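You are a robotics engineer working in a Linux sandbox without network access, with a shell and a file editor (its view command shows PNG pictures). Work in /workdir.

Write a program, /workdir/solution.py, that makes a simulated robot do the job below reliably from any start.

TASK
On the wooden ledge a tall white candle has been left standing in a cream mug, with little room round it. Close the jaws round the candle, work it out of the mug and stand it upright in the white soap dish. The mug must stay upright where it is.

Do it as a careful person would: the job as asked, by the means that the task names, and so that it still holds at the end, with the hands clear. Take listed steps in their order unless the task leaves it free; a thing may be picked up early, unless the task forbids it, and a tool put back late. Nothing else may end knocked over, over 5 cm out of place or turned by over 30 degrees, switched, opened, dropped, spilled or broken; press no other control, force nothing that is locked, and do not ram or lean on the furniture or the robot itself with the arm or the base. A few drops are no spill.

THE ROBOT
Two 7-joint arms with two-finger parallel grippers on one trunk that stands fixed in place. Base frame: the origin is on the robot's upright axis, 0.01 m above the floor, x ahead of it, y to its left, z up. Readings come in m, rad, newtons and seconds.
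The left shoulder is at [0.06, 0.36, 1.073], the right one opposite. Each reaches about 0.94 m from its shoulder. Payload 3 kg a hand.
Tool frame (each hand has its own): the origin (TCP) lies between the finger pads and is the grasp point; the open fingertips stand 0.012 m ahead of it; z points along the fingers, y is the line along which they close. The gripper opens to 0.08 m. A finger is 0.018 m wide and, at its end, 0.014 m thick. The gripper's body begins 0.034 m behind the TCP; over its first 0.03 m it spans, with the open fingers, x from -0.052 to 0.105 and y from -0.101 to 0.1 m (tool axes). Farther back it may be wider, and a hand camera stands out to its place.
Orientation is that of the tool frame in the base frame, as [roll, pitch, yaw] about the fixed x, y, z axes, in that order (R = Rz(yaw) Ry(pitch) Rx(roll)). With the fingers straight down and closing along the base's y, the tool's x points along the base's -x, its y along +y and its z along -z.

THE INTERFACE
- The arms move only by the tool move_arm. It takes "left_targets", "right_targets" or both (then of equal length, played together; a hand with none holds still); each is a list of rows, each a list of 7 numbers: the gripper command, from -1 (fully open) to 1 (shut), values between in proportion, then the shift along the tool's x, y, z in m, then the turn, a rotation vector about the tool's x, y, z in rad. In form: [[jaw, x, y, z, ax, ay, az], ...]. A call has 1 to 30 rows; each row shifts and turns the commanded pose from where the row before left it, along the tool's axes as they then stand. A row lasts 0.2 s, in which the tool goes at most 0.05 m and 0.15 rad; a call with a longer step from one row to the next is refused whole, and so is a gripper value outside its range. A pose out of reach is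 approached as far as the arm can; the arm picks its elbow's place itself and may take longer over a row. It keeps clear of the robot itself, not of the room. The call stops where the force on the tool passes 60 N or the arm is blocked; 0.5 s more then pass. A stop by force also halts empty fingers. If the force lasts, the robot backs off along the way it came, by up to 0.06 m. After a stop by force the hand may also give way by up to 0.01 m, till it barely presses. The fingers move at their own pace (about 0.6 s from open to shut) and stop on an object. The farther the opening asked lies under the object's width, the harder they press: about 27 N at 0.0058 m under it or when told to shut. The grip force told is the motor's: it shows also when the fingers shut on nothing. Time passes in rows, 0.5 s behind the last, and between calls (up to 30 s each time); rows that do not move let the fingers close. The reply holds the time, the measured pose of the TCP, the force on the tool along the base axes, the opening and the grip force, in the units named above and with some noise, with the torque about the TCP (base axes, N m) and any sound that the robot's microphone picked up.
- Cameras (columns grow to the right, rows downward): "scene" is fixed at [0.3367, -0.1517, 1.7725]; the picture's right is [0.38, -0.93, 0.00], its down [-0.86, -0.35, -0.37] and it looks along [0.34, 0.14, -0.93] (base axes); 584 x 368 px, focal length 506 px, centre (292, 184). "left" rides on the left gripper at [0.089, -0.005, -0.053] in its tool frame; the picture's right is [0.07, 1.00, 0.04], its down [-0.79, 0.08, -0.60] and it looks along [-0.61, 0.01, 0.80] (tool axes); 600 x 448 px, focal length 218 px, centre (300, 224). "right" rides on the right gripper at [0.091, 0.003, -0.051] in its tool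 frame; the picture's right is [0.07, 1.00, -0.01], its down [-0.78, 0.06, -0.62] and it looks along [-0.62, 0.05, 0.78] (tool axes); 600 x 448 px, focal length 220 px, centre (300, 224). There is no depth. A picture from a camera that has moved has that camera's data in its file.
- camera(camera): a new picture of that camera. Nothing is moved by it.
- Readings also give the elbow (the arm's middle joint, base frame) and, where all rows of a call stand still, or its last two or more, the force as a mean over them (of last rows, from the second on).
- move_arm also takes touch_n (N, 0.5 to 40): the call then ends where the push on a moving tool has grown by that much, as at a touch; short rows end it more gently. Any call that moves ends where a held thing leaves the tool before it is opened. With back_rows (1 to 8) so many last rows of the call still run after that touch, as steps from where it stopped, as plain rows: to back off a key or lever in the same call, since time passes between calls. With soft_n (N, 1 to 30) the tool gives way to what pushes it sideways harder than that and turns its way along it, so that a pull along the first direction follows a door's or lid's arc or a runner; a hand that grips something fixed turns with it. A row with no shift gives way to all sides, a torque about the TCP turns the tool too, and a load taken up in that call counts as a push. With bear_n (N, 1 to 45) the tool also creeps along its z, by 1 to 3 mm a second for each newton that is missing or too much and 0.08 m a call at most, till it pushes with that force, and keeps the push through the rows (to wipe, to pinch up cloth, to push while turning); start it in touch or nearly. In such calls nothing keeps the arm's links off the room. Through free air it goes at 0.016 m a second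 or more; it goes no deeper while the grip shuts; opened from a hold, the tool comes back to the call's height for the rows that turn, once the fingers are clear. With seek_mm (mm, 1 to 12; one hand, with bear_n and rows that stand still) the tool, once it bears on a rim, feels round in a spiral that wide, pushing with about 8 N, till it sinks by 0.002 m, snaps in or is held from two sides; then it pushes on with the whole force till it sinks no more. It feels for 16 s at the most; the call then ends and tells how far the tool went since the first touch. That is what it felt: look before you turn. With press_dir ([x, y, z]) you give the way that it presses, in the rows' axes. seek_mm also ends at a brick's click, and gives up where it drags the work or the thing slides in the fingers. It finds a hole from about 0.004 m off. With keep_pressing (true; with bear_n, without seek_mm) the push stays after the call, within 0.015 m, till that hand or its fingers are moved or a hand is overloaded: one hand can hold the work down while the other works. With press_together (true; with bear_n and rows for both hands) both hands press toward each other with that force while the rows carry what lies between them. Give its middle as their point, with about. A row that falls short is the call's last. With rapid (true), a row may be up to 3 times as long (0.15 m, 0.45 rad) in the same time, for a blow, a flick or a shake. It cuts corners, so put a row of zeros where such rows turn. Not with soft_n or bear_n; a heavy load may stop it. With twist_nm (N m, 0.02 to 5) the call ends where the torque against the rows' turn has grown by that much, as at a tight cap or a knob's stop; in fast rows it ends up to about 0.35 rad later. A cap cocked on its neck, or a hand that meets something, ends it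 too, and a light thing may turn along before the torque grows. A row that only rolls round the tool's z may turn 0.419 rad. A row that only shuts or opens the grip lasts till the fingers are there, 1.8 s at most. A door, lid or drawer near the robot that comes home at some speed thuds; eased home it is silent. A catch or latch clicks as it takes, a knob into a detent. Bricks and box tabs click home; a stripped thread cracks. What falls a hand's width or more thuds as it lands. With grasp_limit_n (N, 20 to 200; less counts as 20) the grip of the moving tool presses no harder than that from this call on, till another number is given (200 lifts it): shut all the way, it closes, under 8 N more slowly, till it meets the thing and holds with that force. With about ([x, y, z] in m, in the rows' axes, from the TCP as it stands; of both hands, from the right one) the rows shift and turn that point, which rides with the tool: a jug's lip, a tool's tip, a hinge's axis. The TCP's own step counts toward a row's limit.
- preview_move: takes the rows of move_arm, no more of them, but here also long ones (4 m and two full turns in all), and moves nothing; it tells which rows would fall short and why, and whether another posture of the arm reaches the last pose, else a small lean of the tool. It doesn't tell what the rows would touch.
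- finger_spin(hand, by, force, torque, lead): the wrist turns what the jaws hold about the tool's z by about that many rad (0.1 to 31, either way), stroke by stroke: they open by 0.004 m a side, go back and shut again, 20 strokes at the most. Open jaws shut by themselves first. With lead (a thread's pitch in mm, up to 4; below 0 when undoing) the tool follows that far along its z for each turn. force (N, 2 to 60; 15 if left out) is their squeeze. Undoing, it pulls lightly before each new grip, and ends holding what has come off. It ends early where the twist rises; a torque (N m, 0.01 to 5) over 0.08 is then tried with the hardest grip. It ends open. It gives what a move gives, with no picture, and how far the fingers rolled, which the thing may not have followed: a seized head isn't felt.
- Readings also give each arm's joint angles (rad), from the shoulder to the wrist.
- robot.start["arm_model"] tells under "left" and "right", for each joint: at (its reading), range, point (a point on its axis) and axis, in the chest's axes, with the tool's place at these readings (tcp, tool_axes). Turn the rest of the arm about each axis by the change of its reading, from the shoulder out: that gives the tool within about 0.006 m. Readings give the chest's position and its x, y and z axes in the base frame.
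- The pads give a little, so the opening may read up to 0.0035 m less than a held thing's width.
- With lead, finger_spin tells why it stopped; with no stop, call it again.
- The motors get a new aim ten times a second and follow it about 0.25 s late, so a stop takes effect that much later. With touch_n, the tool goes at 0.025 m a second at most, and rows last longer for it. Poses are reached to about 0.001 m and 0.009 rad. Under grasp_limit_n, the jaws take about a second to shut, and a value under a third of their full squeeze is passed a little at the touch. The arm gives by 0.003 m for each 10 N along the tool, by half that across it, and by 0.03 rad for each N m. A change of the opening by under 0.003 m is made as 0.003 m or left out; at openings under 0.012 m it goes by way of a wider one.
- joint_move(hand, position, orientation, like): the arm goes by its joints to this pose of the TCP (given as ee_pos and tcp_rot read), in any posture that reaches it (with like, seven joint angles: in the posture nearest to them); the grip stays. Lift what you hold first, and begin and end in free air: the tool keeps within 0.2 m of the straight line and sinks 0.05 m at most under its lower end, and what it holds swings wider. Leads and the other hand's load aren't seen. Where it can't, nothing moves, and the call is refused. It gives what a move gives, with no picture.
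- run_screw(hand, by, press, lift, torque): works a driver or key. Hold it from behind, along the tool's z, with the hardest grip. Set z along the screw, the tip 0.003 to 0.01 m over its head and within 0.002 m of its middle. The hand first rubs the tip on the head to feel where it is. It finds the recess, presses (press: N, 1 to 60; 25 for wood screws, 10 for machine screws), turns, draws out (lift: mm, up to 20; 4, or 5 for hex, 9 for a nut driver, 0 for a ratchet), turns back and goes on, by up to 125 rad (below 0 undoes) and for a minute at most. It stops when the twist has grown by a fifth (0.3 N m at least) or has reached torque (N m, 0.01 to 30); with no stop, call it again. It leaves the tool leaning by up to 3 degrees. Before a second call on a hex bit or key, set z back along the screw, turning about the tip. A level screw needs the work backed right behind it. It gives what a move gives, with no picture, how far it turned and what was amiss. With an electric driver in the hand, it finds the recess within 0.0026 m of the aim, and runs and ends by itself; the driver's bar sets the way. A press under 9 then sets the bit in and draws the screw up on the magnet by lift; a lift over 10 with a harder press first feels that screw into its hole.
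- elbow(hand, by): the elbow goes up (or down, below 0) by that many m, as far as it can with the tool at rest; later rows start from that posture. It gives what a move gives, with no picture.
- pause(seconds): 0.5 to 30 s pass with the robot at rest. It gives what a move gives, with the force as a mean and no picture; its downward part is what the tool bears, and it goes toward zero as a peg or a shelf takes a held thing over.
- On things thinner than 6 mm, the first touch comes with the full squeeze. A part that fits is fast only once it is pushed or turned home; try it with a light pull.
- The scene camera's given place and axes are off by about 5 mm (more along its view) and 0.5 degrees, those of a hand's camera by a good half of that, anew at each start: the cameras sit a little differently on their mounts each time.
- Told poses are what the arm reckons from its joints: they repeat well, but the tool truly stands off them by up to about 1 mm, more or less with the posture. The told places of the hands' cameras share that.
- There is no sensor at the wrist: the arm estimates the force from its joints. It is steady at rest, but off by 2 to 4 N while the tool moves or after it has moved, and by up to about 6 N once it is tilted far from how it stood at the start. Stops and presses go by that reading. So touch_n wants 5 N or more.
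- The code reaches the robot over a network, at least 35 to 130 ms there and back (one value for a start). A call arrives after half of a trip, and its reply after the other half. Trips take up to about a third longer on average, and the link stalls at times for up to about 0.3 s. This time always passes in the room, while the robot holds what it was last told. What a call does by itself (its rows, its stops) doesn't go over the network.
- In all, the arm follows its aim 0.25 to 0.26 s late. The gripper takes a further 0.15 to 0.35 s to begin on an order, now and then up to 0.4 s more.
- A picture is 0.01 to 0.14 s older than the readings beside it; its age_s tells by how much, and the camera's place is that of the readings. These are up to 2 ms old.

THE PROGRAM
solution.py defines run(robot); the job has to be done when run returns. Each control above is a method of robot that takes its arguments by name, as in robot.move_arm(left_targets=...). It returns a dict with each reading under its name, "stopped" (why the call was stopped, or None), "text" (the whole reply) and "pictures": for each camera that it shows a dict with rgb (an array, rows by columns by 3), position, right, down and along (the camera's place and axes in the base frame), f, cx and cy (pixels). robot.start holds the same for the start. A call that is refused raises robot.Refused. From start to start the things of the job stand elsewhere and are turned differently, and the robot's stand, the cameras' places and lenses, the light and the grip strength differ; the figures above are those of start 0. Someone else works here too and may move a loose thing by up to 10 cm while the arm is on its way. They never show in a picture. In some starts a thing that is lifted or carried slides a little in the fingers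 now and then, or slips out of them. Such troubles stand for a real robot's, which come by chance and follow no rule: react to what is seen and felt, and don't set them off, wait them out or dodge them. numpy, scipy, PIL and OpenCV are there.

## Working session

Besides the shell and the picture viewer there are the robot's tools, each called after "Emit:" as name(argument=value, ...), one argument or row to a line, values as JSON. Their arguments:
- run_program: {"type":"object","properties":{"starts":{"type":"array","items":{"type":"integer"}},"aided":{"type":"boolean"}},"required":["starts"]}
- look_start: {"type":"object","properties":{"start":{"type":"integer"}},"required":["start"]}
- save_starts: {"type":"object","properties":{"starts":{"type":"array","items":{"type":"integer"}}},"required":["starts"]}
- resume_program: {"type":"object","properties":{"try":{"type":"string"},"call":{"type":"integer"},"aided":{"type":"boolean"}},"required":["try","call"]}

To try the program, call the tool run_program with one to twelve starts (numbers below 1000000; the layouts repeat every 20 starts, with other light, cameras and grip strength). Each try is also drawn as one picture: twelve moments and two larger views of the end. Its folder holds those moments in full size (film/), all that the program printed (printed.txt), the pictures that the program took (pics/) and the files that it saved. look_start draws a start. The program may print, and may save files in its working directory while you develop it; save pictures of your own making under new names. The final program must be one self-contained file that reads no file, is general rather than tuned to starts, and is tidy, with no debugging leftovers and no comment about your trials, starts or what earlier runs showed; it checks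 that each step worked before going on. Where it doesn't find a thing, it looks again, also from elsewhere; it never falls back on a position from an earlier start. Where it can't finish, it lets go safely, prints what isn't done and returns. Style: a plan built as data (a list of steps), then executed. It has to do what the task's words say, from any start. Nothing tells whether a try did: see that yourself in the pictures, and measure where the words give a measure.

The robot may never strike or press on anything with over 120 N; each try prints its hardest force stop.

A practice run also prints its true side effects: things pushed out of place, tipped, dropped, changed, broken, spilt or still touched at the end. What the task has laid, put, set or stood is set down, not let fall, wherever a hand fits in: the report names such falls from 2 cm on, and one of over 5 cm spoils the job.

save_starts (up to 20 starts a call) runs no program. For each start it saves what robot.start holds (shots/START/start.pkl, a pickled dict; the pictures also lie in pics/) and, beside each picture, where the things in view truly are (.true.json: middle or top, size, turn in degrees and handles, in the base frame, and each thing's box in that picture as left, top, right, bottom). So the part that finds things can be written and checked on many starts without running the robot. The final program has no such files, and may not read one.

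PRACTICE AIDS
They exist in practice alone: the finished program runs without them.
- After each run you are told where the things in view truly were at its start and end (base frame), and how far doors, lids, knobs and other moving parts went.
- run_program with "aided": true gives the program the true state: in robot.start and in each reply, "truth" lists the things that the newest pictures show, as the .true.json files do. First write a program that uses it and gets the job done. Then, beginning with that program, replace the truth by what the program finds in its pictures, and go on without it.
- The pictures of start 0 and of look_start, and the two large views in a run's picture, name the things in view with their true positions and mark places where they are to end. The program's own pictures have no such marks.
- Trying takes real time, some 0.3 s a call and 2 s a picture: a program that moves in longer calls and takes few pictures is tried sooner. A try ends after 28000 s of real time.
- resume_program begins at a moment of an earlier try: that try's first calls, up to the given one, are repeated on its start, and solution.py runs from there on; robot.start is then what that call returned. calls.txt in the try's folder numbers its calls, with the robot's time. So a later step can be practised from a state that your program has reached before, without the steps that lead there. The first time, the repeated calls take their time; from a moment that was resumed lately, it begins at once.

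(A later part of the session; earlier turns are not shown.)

View /workdir/dev/m_scene0.png

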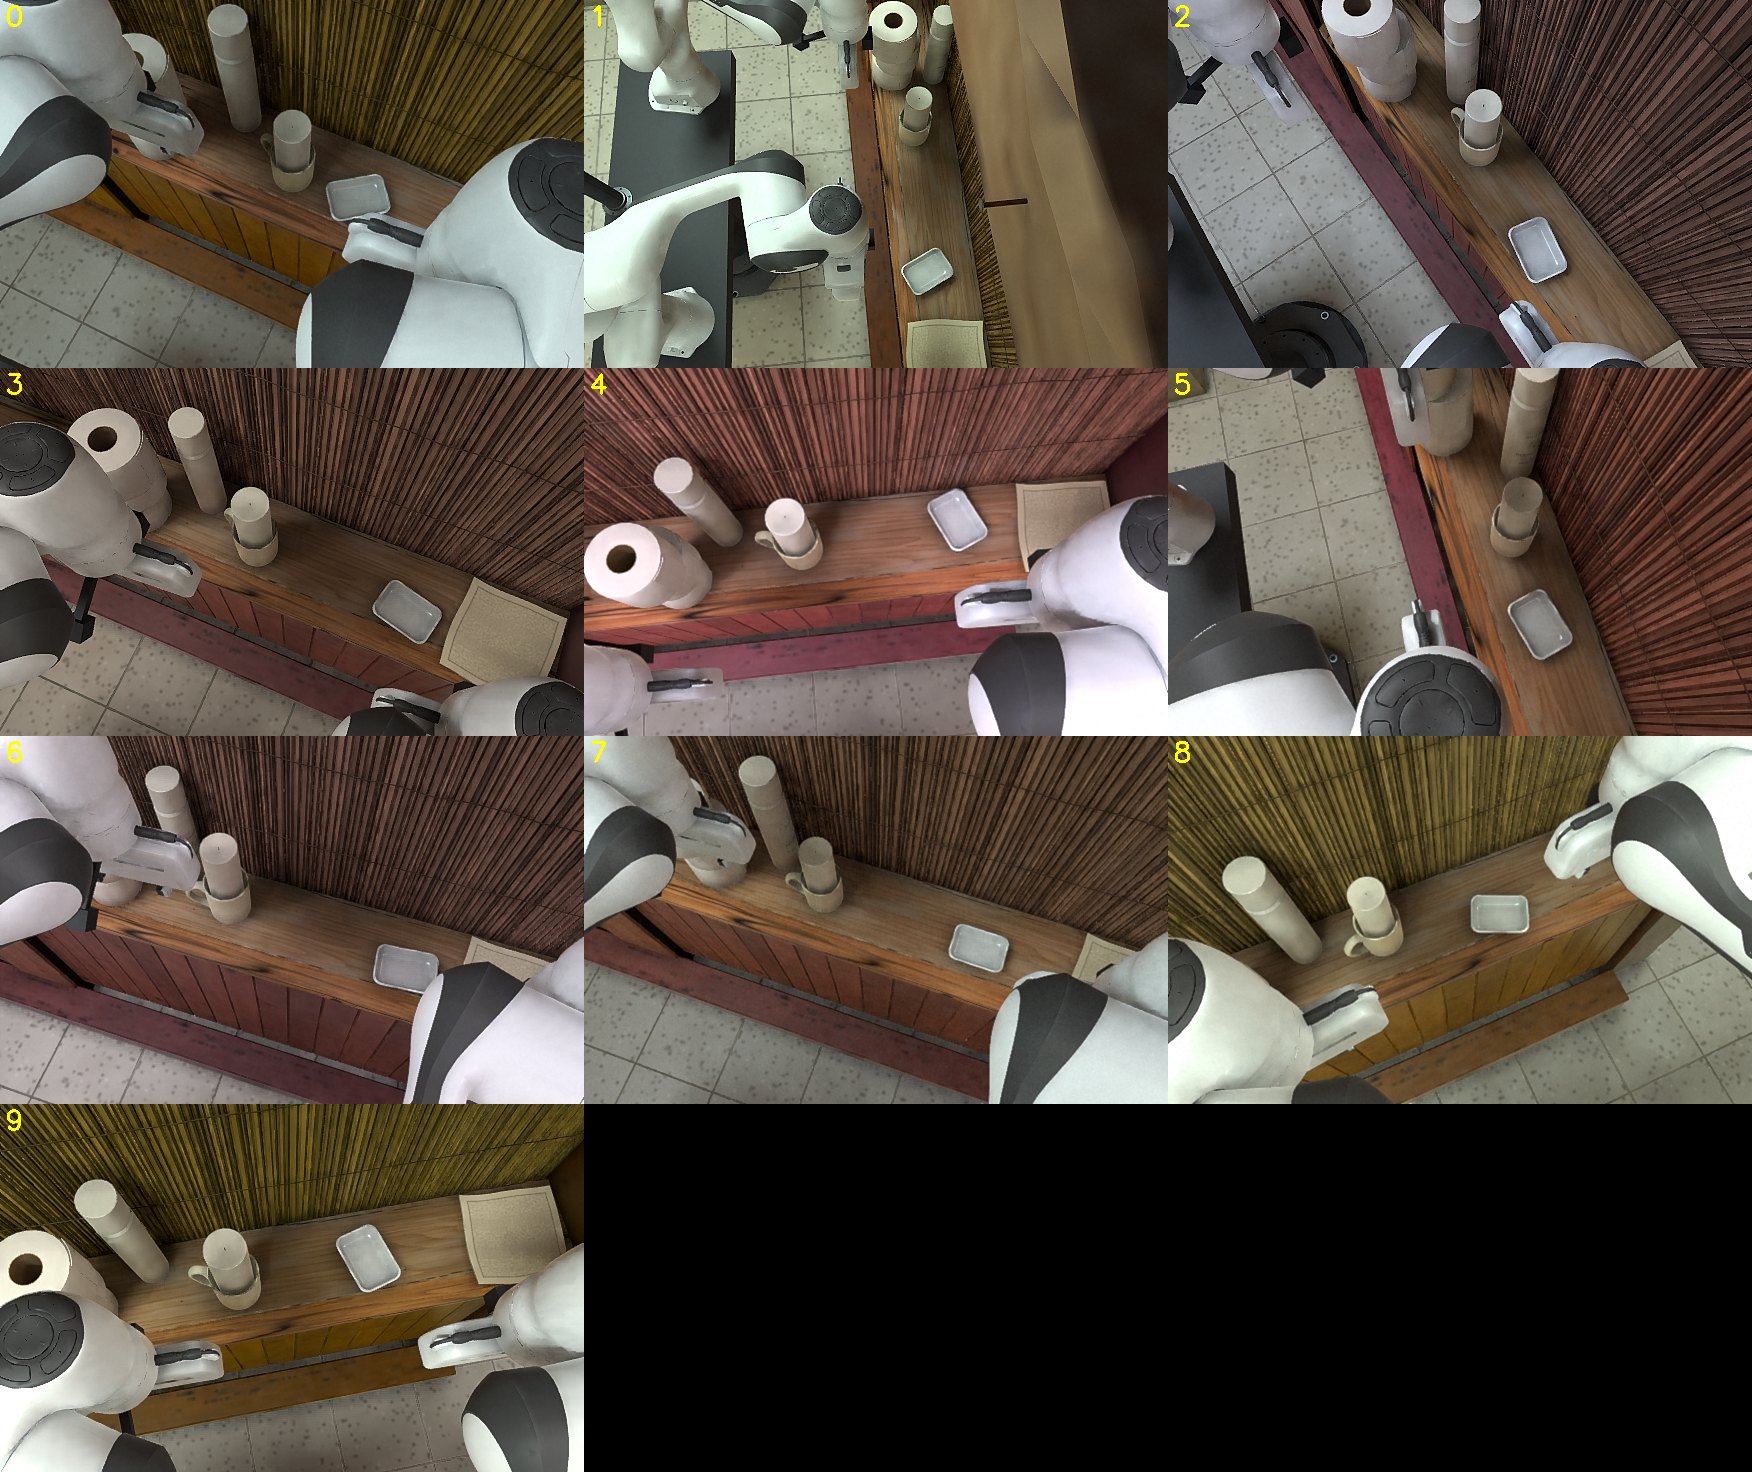

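View /workdir/dev/m_scene1.png

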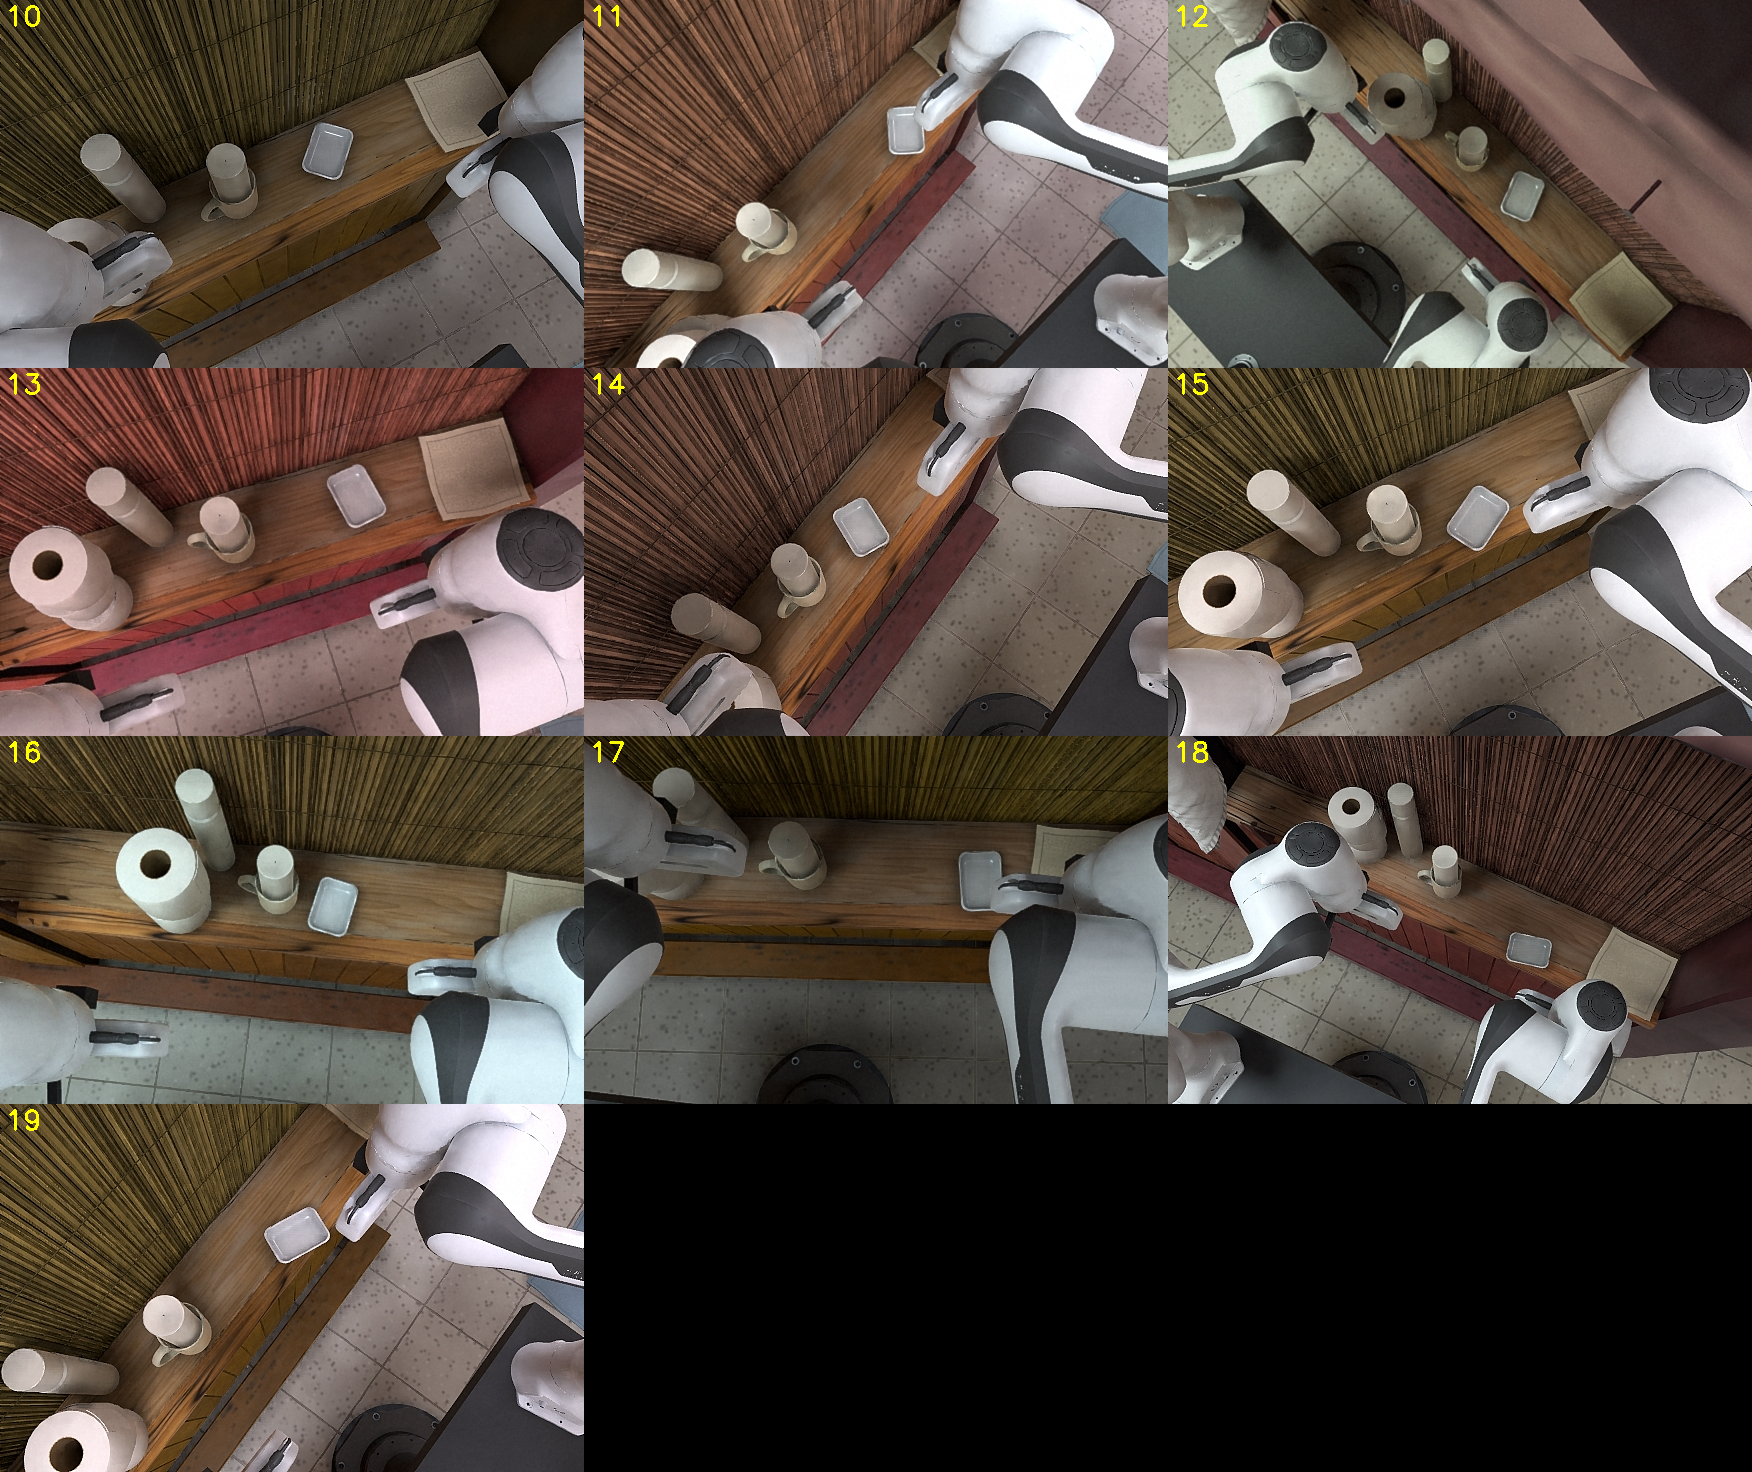

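```bash
cd /workdir && cat > dev/tab.py <<'E'
import pickle, json, numpy as np,sys
def truth(s):
    out={}
    for cam in ['scene','left','right']:
        for t in json.load(open(f'shots/{s}/pics/000_{cam}.true.json'))['things']:
            out[(t['name'],tuple(t['centre']))]=t
    return list(out.values())
if __name__=='__main__':
  for name in ['tall pillar candle','mug','soap dish','air freshener can','toilet roll']:
    print(name)
    for s in range(20):
        for t in truth(s):
            if t['name']==name and (name!='toilet roll' or t['centre'][2]>1.1): print(s,t['centre'],t['size'],t['yaw'],t['tilt'],t['foot_top_z'],t.get('handles',''))
  print({t['name'] for s in range(20) for t in truth(s)})
  for s in range(20):
    d=pickle.load(open(f'shots/{s}/start.pkl','rb'))
    p=d['pictures']['scene']
    print(s,d['left_ee_pos'],d['left_tcp_rot'],d['right_ee_pos'],d['right_tcp_rot'],d['chest position'],p['position'],p['f'],p['rgb'].shape,d['pictures']['right']['f'],d['pictures']['right']['rgb'].shape)
E
python3 dev/tab.py
```

```text
tall pillar candle
0 [0.664, -0.021, 1.018] [0.057, 0.057, 0.181] -20.0 0 [0.927, 1.109] 
1 [0.708, 0.073, 1.039] [0.062, 0.062, 0.195] -3.0 0 [0.942, 1.137] 
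2 [0.762, 0.065, 1.023] [0.06, 0.06, 0.19] 9.0 0 [0.929, 1.118] 
3 [0.713, -0.113, 1.038] [0.061, 0.061, 0.192] -23.0 0 [0.942, 1.134] 
4 [0.764, -0.027, 1.032] [0.062, 0.062, 0.195] -11.0 0 [0.934, 1.129] 
5 [0.709, 0.094, 1.031] [0.056, 0.056, 0.178] -8.0 0 [0.942, 1.12] 
6 [0.722, -0.035, 1.029] [0.064, 0.064, 0.203] 13.0 0 [0.928, 1.131] 
7 [0.724, -0.015, 1.035] [0.057, 0.057, 0.179] 6.0 0 [0.945, 1.125] 
8 [0.757, -0.027, 1.036] [0.058, 0.058, 0.184] 13.0 0 [0.944, 1.128] 
9 [0.652, -0.034, 1.04] [0.064, 0.064, 0.202] -18.0 0 [0.939, 1.141] 
10 [0.682, -0.161, 1.039] [0.06, 0.06, 0.19] 11.0 0 [0.944, 1.134] 
11 [0.72, 0.159, 1.03] [0.063, 0.063, 0.198] 3.0 0 [0.931, 1.129] 
12 [0.674, -0.03, 1.028] [0.061, 0.061, 0.193] 8.0 0 [0.931, 1.124] 
13 [0.708, -0.13, 1.031] [0.063, 0.063, 0.198] -13.0 0 [0.932, 1.13] 
14 [0.705, 0.015, 1.027] [0.057, 0.057, 0.181] 8.0 0 [0.936, 1.117] 
15 [0.665, 0.015, 1.023] [0.058, 0.058, 0.184] 5.0 0 [0.931, 1.115] 
16 [0.752, -0.104, 1.022] [0.057, 0.057, 0.181] -8.0 0 [0.932, 1.113] 
17 [0.662, 0.02, 1.031] [0.059, 0.059, 0.188] 14.0 0 [0.937, 1.125] 
18 [0.713, -0.057, 1.026] [0.059, 0.059, 0.186] 17.0 0 [0.933, 1.119] 
19 [0.702, 0.077, 1.03] [0.065, 0.065, 0.205] 2.0 0 [0.928, 1.133] 
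mug
0 [0.67, -0.004, 0.966] [0.111, 0.074, 0.091] 70.0 0 [0.92, 1.011] [[0.688, 0.044, 0.973]]
1 [0.709, 0.091, 0.983] [0.119, 0.08, 0.097] 87.0 0 [0.935, 1.032] [[0.711, 0.146, 0.992]]
2 [0.759, 0.082, 0.969] [0.116, 0.078, 0.095] 99.0 0 [0.922, 1.017] [[0.75, 0.135, 0.977]]
3 [0.72, -0.097, 0.983] [0.117, 0.079, 0.096] 67.0 0 [0.935, 1.031] [[0.741, -0.047, 0.991]]
4 [0.767, -0.009, 0.976] [0.119, 0.08, 0.097] 79.0 0 [0.927, 1.024] [[0.777, 0.045, 0.984]]
5 [0.711, 0.111, 0.98] [0.109, 0.073, 0.089] 82.0 0 [0.935, 1.025] [[0.719, 0.16, 0.987]]
6 [0.717, -0.016, 0.971] [0.124, 0.083, 0.102] 103.0 0 [0.92, 1.022] [[0.704, 0.04, 0.98]]
7 [0.723, 0.002, 0.984] [0.109, 0.074, 0.09] 96.0 0 [0.939, 1.028] [[0.718, 0.052, 0.991]]
8 [0.753, -0.01, 0.984] [0.112, 0.075, 0.092] 103.0 0 [0.938, 1.03] [[0.742, 0.04, 0.991]]
9 [0.658, -0.016, 0.982] [0.123, 0.083, 0.101] 72.0 0 [0.932, 1.032] [[0.675, 0.038, 0.991]]
10 [0.678, -0.143, 0.985] [0.116, 0.078, 0.095] 101.0 0 [0.937, 1.032] [[0.668, -0.091, 0.992]]
11 [0.719, 0.178, 0.973] [0.121, 0.081, 0.099] 93.0 0 [0.923, 1.023] [[0.716, 0.234, 0.981]]
12 [0.671, -0.012, 0.972] [0.118, 0.079, 0.097] 98.0 0 [0.924, 1.021] [[0.664, 0.042, 0.98]]
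13 [0.712, -0.112, 0.974] [0.121, 0.081, 0.099] 77.0 0 [0.925, 1.024] [[0.725, -0.058, 0.983]]
14 [0.702, 0.032, 0.975] [0.11, 0.074, 0.091] 98.0 0 [0.93, 1.02] [[0.695, 0.082, 0.982]]
15 [0.664, 0.032, 0.971] [0.112, 0.075, 0.092] 95.0 0 [0.925, 1.017] [[0.659, 0.084, 0.978]]
16 [0.754, -0.088, 0.97] [0.11, 0.074, 0.09] 82.0 0 [0.925, 1.015] [[0.761, -0.037, 0.978]]
17 [0.657, 0.037, 0.977] [0.115, 0.077, 0.094] 104.0 0 [0.93, 1.024] [[0.644, 0.089, 0.985]]
18 [0.708, -0.04, 0.973] [0.113, 0.076, 0.093] 107.0 0 [0.927, 1.019] [[0.693, 0.01, 0.981]]
19 [0.701, 0.097, 0.972] [0.125, 0.084, 0.102] 92.0 0 [0.92, 1.023] [[0.699, 0.154, 0.98]]
soap dish
0 [0.658, -0.145, 0.931] [0.105, 0.074, 0.021] 122.0 0 [0.92, 0.941] 
1 [0.705, -0.298, 0.946] [0.113, 0.08, 0.023] 26.0 0 [0.935, 0.957] 
2 [0.735, -0.162, 0.933] [0.11, 0.078, 0.022] 79.0 0 [0.922, 0.944] 
3 [0.68, -0.412, 0.946] [0.111, 0.079, 0.022] 72.0 0 [0.935, 0.957] 
4 [0.796, -0.326, 0.938] [0.113, 0.08, 0.023] -156.0 0 [0.927, 0.949] 
5 [0.712, -0.065, 0.946] [0.103, 0.073, 0.021] -75.0 0 [0.935, 0.956] 
6 [0.663, -0.396, 0.932] [0.118, 0.083, 0.024] -89.0 0 [0.92, 0.944] 
7 [0.697, -0.329, 0.949] [0.104, 0.074, 0.021] 87.0 0 [0.939, 0.959] 
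8 [0.687, -0.235, 0.948] [0.106, 0.075, 0.021] 60.0 0 [0.938, 0.959] 
9 [0.665, -0.273, 0.943] [0.117, 0.083, 0.023] -163.0 0 [0.932, 0.955] 
10 [0.666, -0.356, 0.948] [0.11, 0.078, 0.022] 129.0 0 [0.937, 0.959] 
11 [0.712, -0.21, 0.935] [0.115, 0.081, 0.023] -40.0 0 [0.923, 0.946] 
12 [0.693, -0.191, 0.935] [0.112, 0.079, 0.022] 22.0 0 [0.924, 0.946] 
13 [0.709, -0.382, 0.936] [0.115, 0.081, 0.023] -174.0 0 [0.925, 0.948] 
14 [0.694, -0.134, 0.94] [0.105, 0.074, 0.021] -22.0 0 [0.93, 0.951] 
15 [0.639, -0.121, 0.935] [0.106, 0.075, 0.021] 124.0 0 [0.925, 0.946] 
16 [0.731, -0.208, 0.935] [0.105, 0.074, 0.021] -15.0 0 [0.925, 0.946] 
17 [0.673, -0.297, 0.941] [0.109, 0.077, 0.022] -171.0 0 [0.93, 0.952] 
18 [0.633, -0.318, 0.937] [0.107, 0.076, 0.021] 101.0 0 [0.927, 0.948] 
19 [0.665, -0.207, 0.932] [0.118, 0.084, 0.024] 69.0 0 [0.92, 0.944] 
air freshener can
0 [0.738, 0.104, 1.063] [0.058, 0.058, 0.285] 74.0 0 [0.92, 1.205] 
1 [0.778, 0.242, 1.07] [0.057, 0.057, 0.271] 62.0 0 [0.935, 1.205] 
2 [0.802, 0.187, 1.061] [0.059, 0.059, 0.279] 43.0 0 [0.922, 1.2] 
3 [0.777, 0.006, 1.07] [0.057, 0.057, 0.271] 110.0 0 [0.935, 1.205] 
4 [0.811, 0.115, 1.066] [0.057, 0.057, 0.278] 92.0 0 [0.927, 1.205] 
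5 [0.758, 0.228, 1.078] [0.059, 0.059, 0.284] 25.0 0 [0.935, 1.22] 
6 [0.783, 0.069, 1.062] [0.058, 0.058, 0.283] -2.0 0 [0.92, 1.203] 
7 [0.786, 0.088, 1.079] [0.059, 0.059, 0.281] 17.0 0 [0.939, 1.219] 
8 [0.81, 0.106, 1.082] [0.06, 0.06, 0.288] 66.0 0 [0.938, 1.225] 
9 [0.716, 0.115, 1.076] [0.058, 0.058, 0.289] 90.0 0 [0.932, 1.221] 
10 [0.758, -0.015, 1.071] [0.058, 0.058, 0.269] 57.0 0 [0.937, 1.206] 
11 [0.753, 0.325, 1.063] [0.059, 0.059, 0.279] 67.0 0 [0.923, 1.202] 
12 [0.737, 0.143, 1.059] [0.056, 0.056, 0.271] 95.0 0 [0.924, 1.195] 
13 [0.781, 0.002, 1.066] [0.059, 0.059, 0.282] 91.0 0 [0.925, 1.207] 
14 [0.732, 0.153, 1.066] [0.056, 0.056, 0.273] 50.0 0 [0.93, 1.202] 
15 [0.707, 0.143, 1.064] [0.055, 0.055, 0.278] 45.0 0 [0.925, 1.203] 
16 [0.825, 0.011, 1.066] [0.056, 0.056, 0.282] 27.0 0 [0.925, 1.207] 
17 [0.692, 0.161, 1.07] [0.059, 0.059, 0.279] 56.0 0 [0.93, 1.21] 
18 [0.774, 0.074, 1.069] [0.058, 0.058, 0.284] 59.0 0 [0.927, 1.21] 
19 [0.773, 0.247, 1.064] [0.059, 0.059, 0.287] 63.0 0 [0.92, 1.207] 
toilet roll
0 [0.634, 0.207, 1.146] [0.104, 0.104, 0.09] -67.0 0 [1.101, 1.191] 
1 [0.658, 0.223, 1.174] [0.111, 0.111, 0.096] -57.0 0 [1.126, 1.222] 
2 [0.669, 0.274, 1.161] [0.11, 0.11, 0.096] -96.0 0 [1.113, 1.208] 
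3 [0.702, 0.099, 1.175] [0.111, 0.111, 0.096] -69.0 0 [1.127, 1.224] 
4 [0.694, 0.182, 1.159] [0.107, 0.107, 0.093] -99.0 0 [1.112, 1.205] 
5 [0.614, 0.323, 1.17] [0.108, 0.108, 0.094] -118.0 0 [1.123, 1.216] 
6 [0.697, 0.183, 1.147] [0.105, 0.105, 0.091] -74.0 0 [1.101, 1.192] 
7 [0.703, 0.198, 1.166] [0.105, 0.105, 0.091] -113.0 0 [1.12, 1.211] 
8 [0.7, 0.232, 1.172] [0.108, 0.108, 0.094] -126.0 0 [1.125, 1.219] 
9 [0.635, 0.207, 1.17] [0.11, 0.11, 0.095] -65.0 0 [1.122, 1.218] 
10 [0.64, 0.078, 1.169] [0.107, 0.107, 0.093] -117.0 0 [1.123, 1.216] 
11 [0.602, 0.378, 1.153] [0.106, 0.106, 0.092] -116.0 0 [1.107, 1.199] 
12 [0.608, 0.125, 1.166] [0.112, 0.112, 0.097] -99.0 0 [1.118, 1.215] 
13 [0.699, 0.107, 1.162] [0.11, 0.11, 0.095] -21.0 0 [1.115, 1.21] 
14 [0.624, 0.214, 1.171] [0.112, 0.112, 0.097] -73.0 0 [1.123, 1.22] 
15 [0.611, 0.237, 1.15] [0.104, 0.104, 0.09] -79.0 0 [1.105, 1.195] 
16 [0.704, 0.051, 1.164] [0.11, 0.11, 0.096] -81.0 0 [1.116, 1.212] 
17 [0.602, 0.244, 1.16] [0.106, 0.106, 0.092] -104.0 0 [1.114, 1.206] 
18 [0.708, 0.163, 1.152] [0.104, 0.104, 0.09] -86.0 0 [1.107, 1.197] 
19 [0.649, 0.284, 1.164] [0.112, 0.112, 0.097] -84.0 0 [1.115, 1.212] 
{'mug', 'toilet roll', 'air freshener can', 'white hand towel', 'beige face flannel', 'tall pillar candle', 'soap dish'}
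0 [0.5452, 0.1534, 1.1762] [3.141, 0.0, -3.141] [0.474, -0.254, 1.2518] [-3.141, -0.001, -3.141] [0.0001, -0.0001, 1.073] [ 0.3367 -0.1517  1.7725] 505.5 (368, 584, 3) 219.7 (448, 600, 3)
1 [0.554, 0.1316, 1.2342] [3.141, 0.0, 3.141] [0.5286, -0.2832, 1.2429] [3.142, 0.0, -3.142] [0.0001, 0.0001, 1.073] [ 0.5743 -0.4579  2.1738] 505.5 (368, 584, 3) 270.2 (448, 600, 3)
2 [0.5096, 0.2114, 1.2389] [-3.141, 0.002, 3.14] [0.5998, -0.3147, 1.1833] [3.141, 0.0, -3.141] [-0.0, -0.0, 1.073] [ 0.5261 -0.2073  1.8522] 505.5 (368, 584, 3) 246.4 (448, 600, 3)
3 [0.537, -0.0244, 1.2244] [-3.141, -0.002, 3.141] [0.477, -0.4603, 1.1972] [-3.141, 0.0, -3.142] [0.0001, -0.0001, 1.0729] [ 0.4172 -0.2861  1.8357] 505.5 (368, 584, 3) 234.8 (448, 600, 3)
4 [0.5209, 0.1421, 1.1804] [-3.141, 0.0, -3.141] [0.5713, -0.3368, 1.2844] [3.141, 0.0, 3.141] [-0.0001, 0.0001, 1.0732] [ 0.5015 -0.1389  1.8591] 505.5 (368, 584, 3) 227.0 (448, 600, 3)
5 [0.5725, 0.2009, 1.2616] [-3.14, 0.0, 3.14] [0.5369, -0.1723, 1.2286] [3.142, 0.0, 3.141] [-0.0002, 0.0001, 1.0731] [ 0.5509 -0.1741  1.7727] 505.5 (368, 584, 3) 236.3 (448, 600, 3)
6 [0.564, 0.0201, 1.2607] [3.141, 0.0, -3.141] [0.4701, -0.4854, 1.2386] [-3.142, 0.0, 3.14] [0.0001, 0.0, 1.0731] [ 0.2808 -0.2622  1.83  ] 505.5 (368, 584, 3) 248.6 (448, 600, 3)
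7 [0.636, 0.1319, 1.2072] [3.14, 0.001, 3.14] [0.5163, -0.4312, 1.2787] [-3.142, 0.0, 3.142] [0.0, 0.0, 1.0729] [ 0.3551 -0.2189  1.858 ] 505.5 (368, 584, 3) 229.5 (448, 600, 3)
8 [0.5304, 0.1239, 1.2858] [3.142, 0.0, 3.14] [0.5866, -0.3133, 1.265] [-3.142, 0.002, -3.142] [-0.0001, -0.0, 1.073] [0.3928 0.0125 1.817 ] 505.5 (368, 584, 3) 267.8 (448, 600, 3)
9 [0.4787, 0.0799, 1.1928] [-3.142, 0.0, -3.142] [0.4471, -0.339, 1.2194] [3.141, 0.0, 3.141] [-0.0, -0.0001, 1.0729] [ 0.3858 -0.0873  1.8122] 505.5 (368, 584, 3) 275.9 (448, 600, 3)
10 [0.5556, 0.0677, 1.2531] [-3.142, 0.0, -3.14] [0.4445, -0.4706, 1.1995] [-3.141, 0.002, -3.138] [0.0001, -0.0001, 1.0729] [ 0.3833 -0.0823  1.8416] 505.5 (368, 584, 3) 251.4 (448, 600, 3)
11 [0.5038, 0.2035, 1.2692] [3.14, 0.002, 3.14] [0.6225, -0.2298, 1.2166] [-3.141, 0.0, 3.14] [0.0001, -0.0001, 1.073] [0.4724 0.0911 1.8632] 433.4 (368, 584, 3) 269.1 (448, 600, 3)
12 [0.5279, 0.1613, 1.2666] [-3.141, -0.002, -3.142] [0.4875, -0.3024, 1.21] [3.14, 0.0, -3.14] [-0.0001, 0.0, 1.073] [ 0.4949 -0.1674  2.1855] 505.5 (368, 584, 3) 247.0 (448, 600, 3)
13 [0.4814, 0.0605, 1.2881] [-3.142, 0.0, 3.141] [0.479, -0.3711, 1.2198] [3.142, 0.0, 3.138] [-0.0002, -0.0001, 1.073] [ 0.4739 -0.1665  1.8814] 505.5 (368, 584, 3) 236.0 (448, 600, 3)
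14 [0.6087, 0.2471, 1.2811] [-3.141, 0.0, 3.142] [0.5837, -0.2453, 1.2146] [-3.142, 0.0, 3.14] [-0.0, 0.0, 1.073] [0.4778 0.0931 1.8431] 505.5 (368, 584, 3) 263.7 (448, 600, 3)
15 [0.4724, 0.2032, 1.1944] [3.142, 0.0, -3.142] [0.5434, -0.2305, 1.1854] [-3.141, 0.0, 3.142] [0.0001, 0.0, 1.0731] [0.4298 0.0074 1.7981] 505.5 (368, 584, 3) 265.6 (448, 600, 3)
16 [0.4757, 0.0945, 1.231] [3.142, 0.0, 3.141] [0.5633, -0.3845, 1.1732] [-3.142, 0.0, -3.141] [0.0001, -0.0001, 1.073] [ 0.4697 -0.1411  1.8541] 505.5 (368, 584, 3) 243.7 (448, 600, 3)
17 [0.5867, 0.1299, 1.2445] [-3.142, 0.0, 3.14] [0.5871, -0.3573, 1.202] [3.141, 0.0, 3.14] [-0.0, -0.0002, 1.0731] [ 0.467  -0.134   1.8471] 505.5 (368, 584, 3) 224.3 (448, 600, 3)
18 [0.4843, 0.0227, 1.2819] [3.142, 0.0, 3.142] [0.4498, -0.4172, 1.2207] [3.142, -0.002, -3.141] [0.0, 0.0002, 1.0731] [ 0.2946 -0.2775  2.1776] 505.5 (368, 584, 3) 256.4 (448, 600, 3)
19 [0.4468, 0.1886, 1.2185] [-3.141, 0.002, 3.14] [0.5497, -0.254, 1.2159] [3.142, 0.0, 3.141] [-0.0, 0.0, 1.0729] [0.4761 0.0559 1.8406] 475.4 (368, 584, 3) 257.1 (448, 600, 3)
```

View /workdir/dev/m_right0.png

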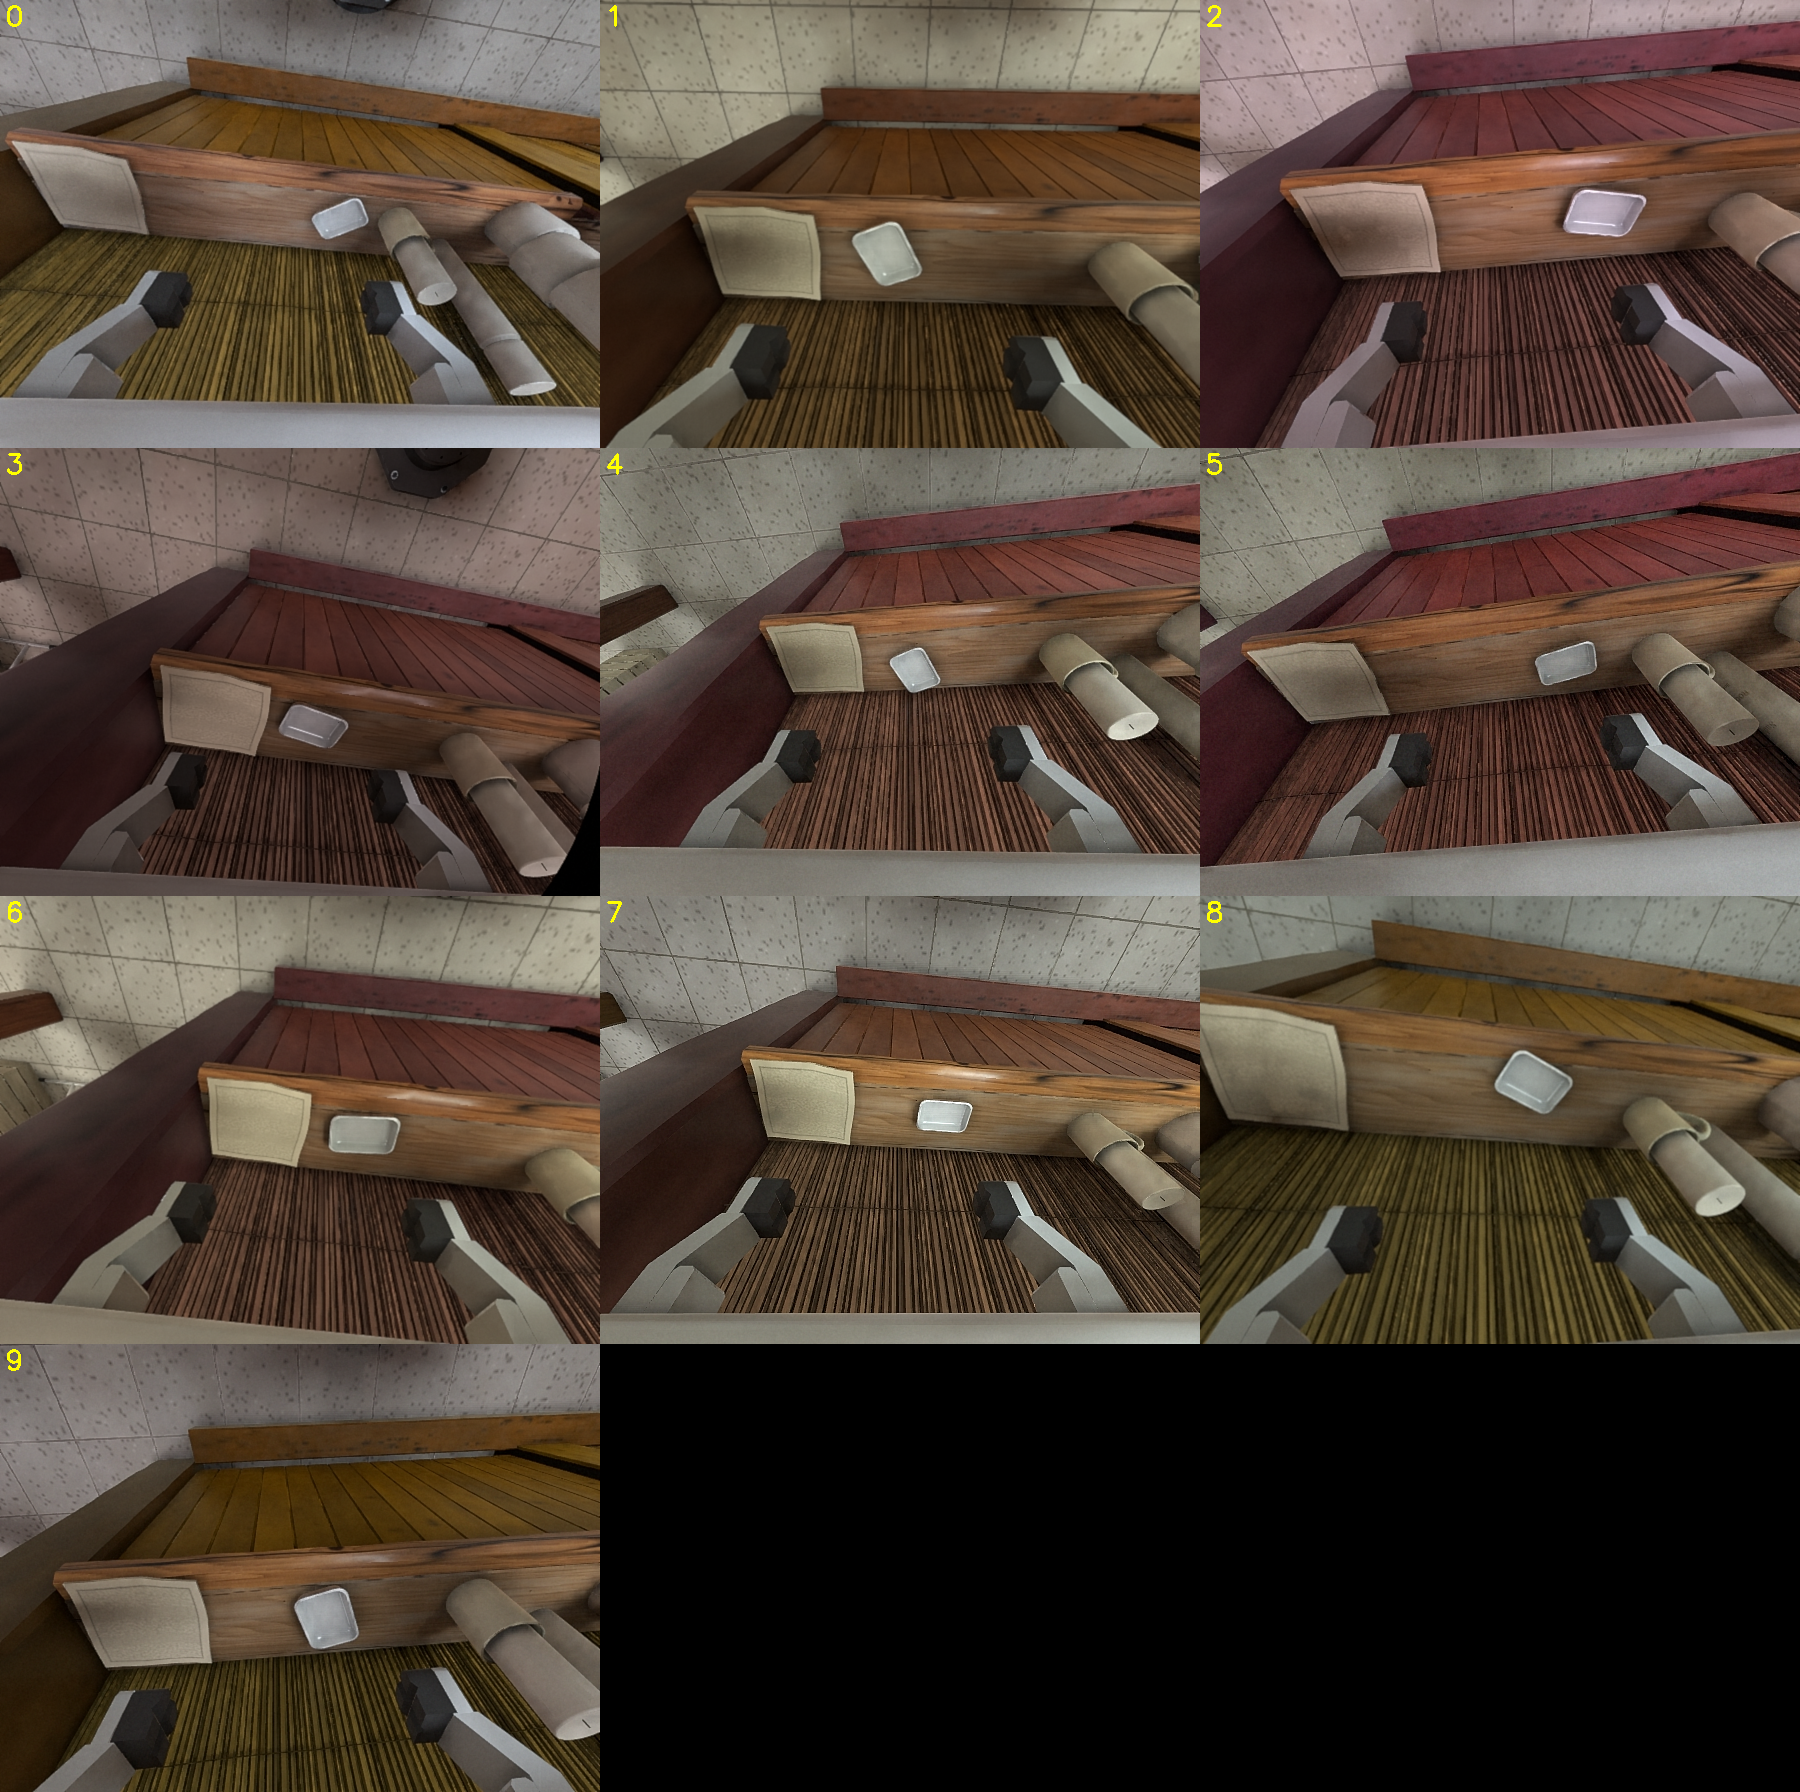

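Emit:
look_start(
  start=1,
)

```text
clock: 0.0
left_ee_pos: [0.554, 0.1316, 1.2342]
left_tcp_rot: [3.141, 0.0, 3.141]
left_wrist_force: [0.0, 0.0, 0.0]
left_torque: [0.0, 0.0, 0.0]
left_grip_width: 0.0801
left_grasp_force: 0.0
left_joint angles: [0.354, -0.051, 0.075, 1.71, 0.003, 1.482, 0.431]
left_elbow: [0.1201, 0.331, 1.393]
right_ee_pos: [0.5286, -0.2832, 1.2429]
right_tcp_rot: [3.142, 0.0, -3.142]
right_wrist_force: [0.0, 0.0, 0.0]
right_torque: [0.0, 0.0, 0.0]
right_grip_width: 0.0801
right_grasp_force: 0.0
right_joint angles: [0.077, -0.264, 0.073, 1.918, 0.019, 1.487, 0.147]
right_elbow: [0.0559, -0.354, 1.3999]
chest position: [0.0001, 0.0001, 1.073]
chest axes: [[1.0, 0.0, 0.0], [0.0, 1.0, 0.0], [0.0, 0.0, 1.0]]
pictures: runs/002_start1/pics/000_scene.png, runs/002_start1/pics/000_right.png, runs/002_start1/pics/000_left.png
```

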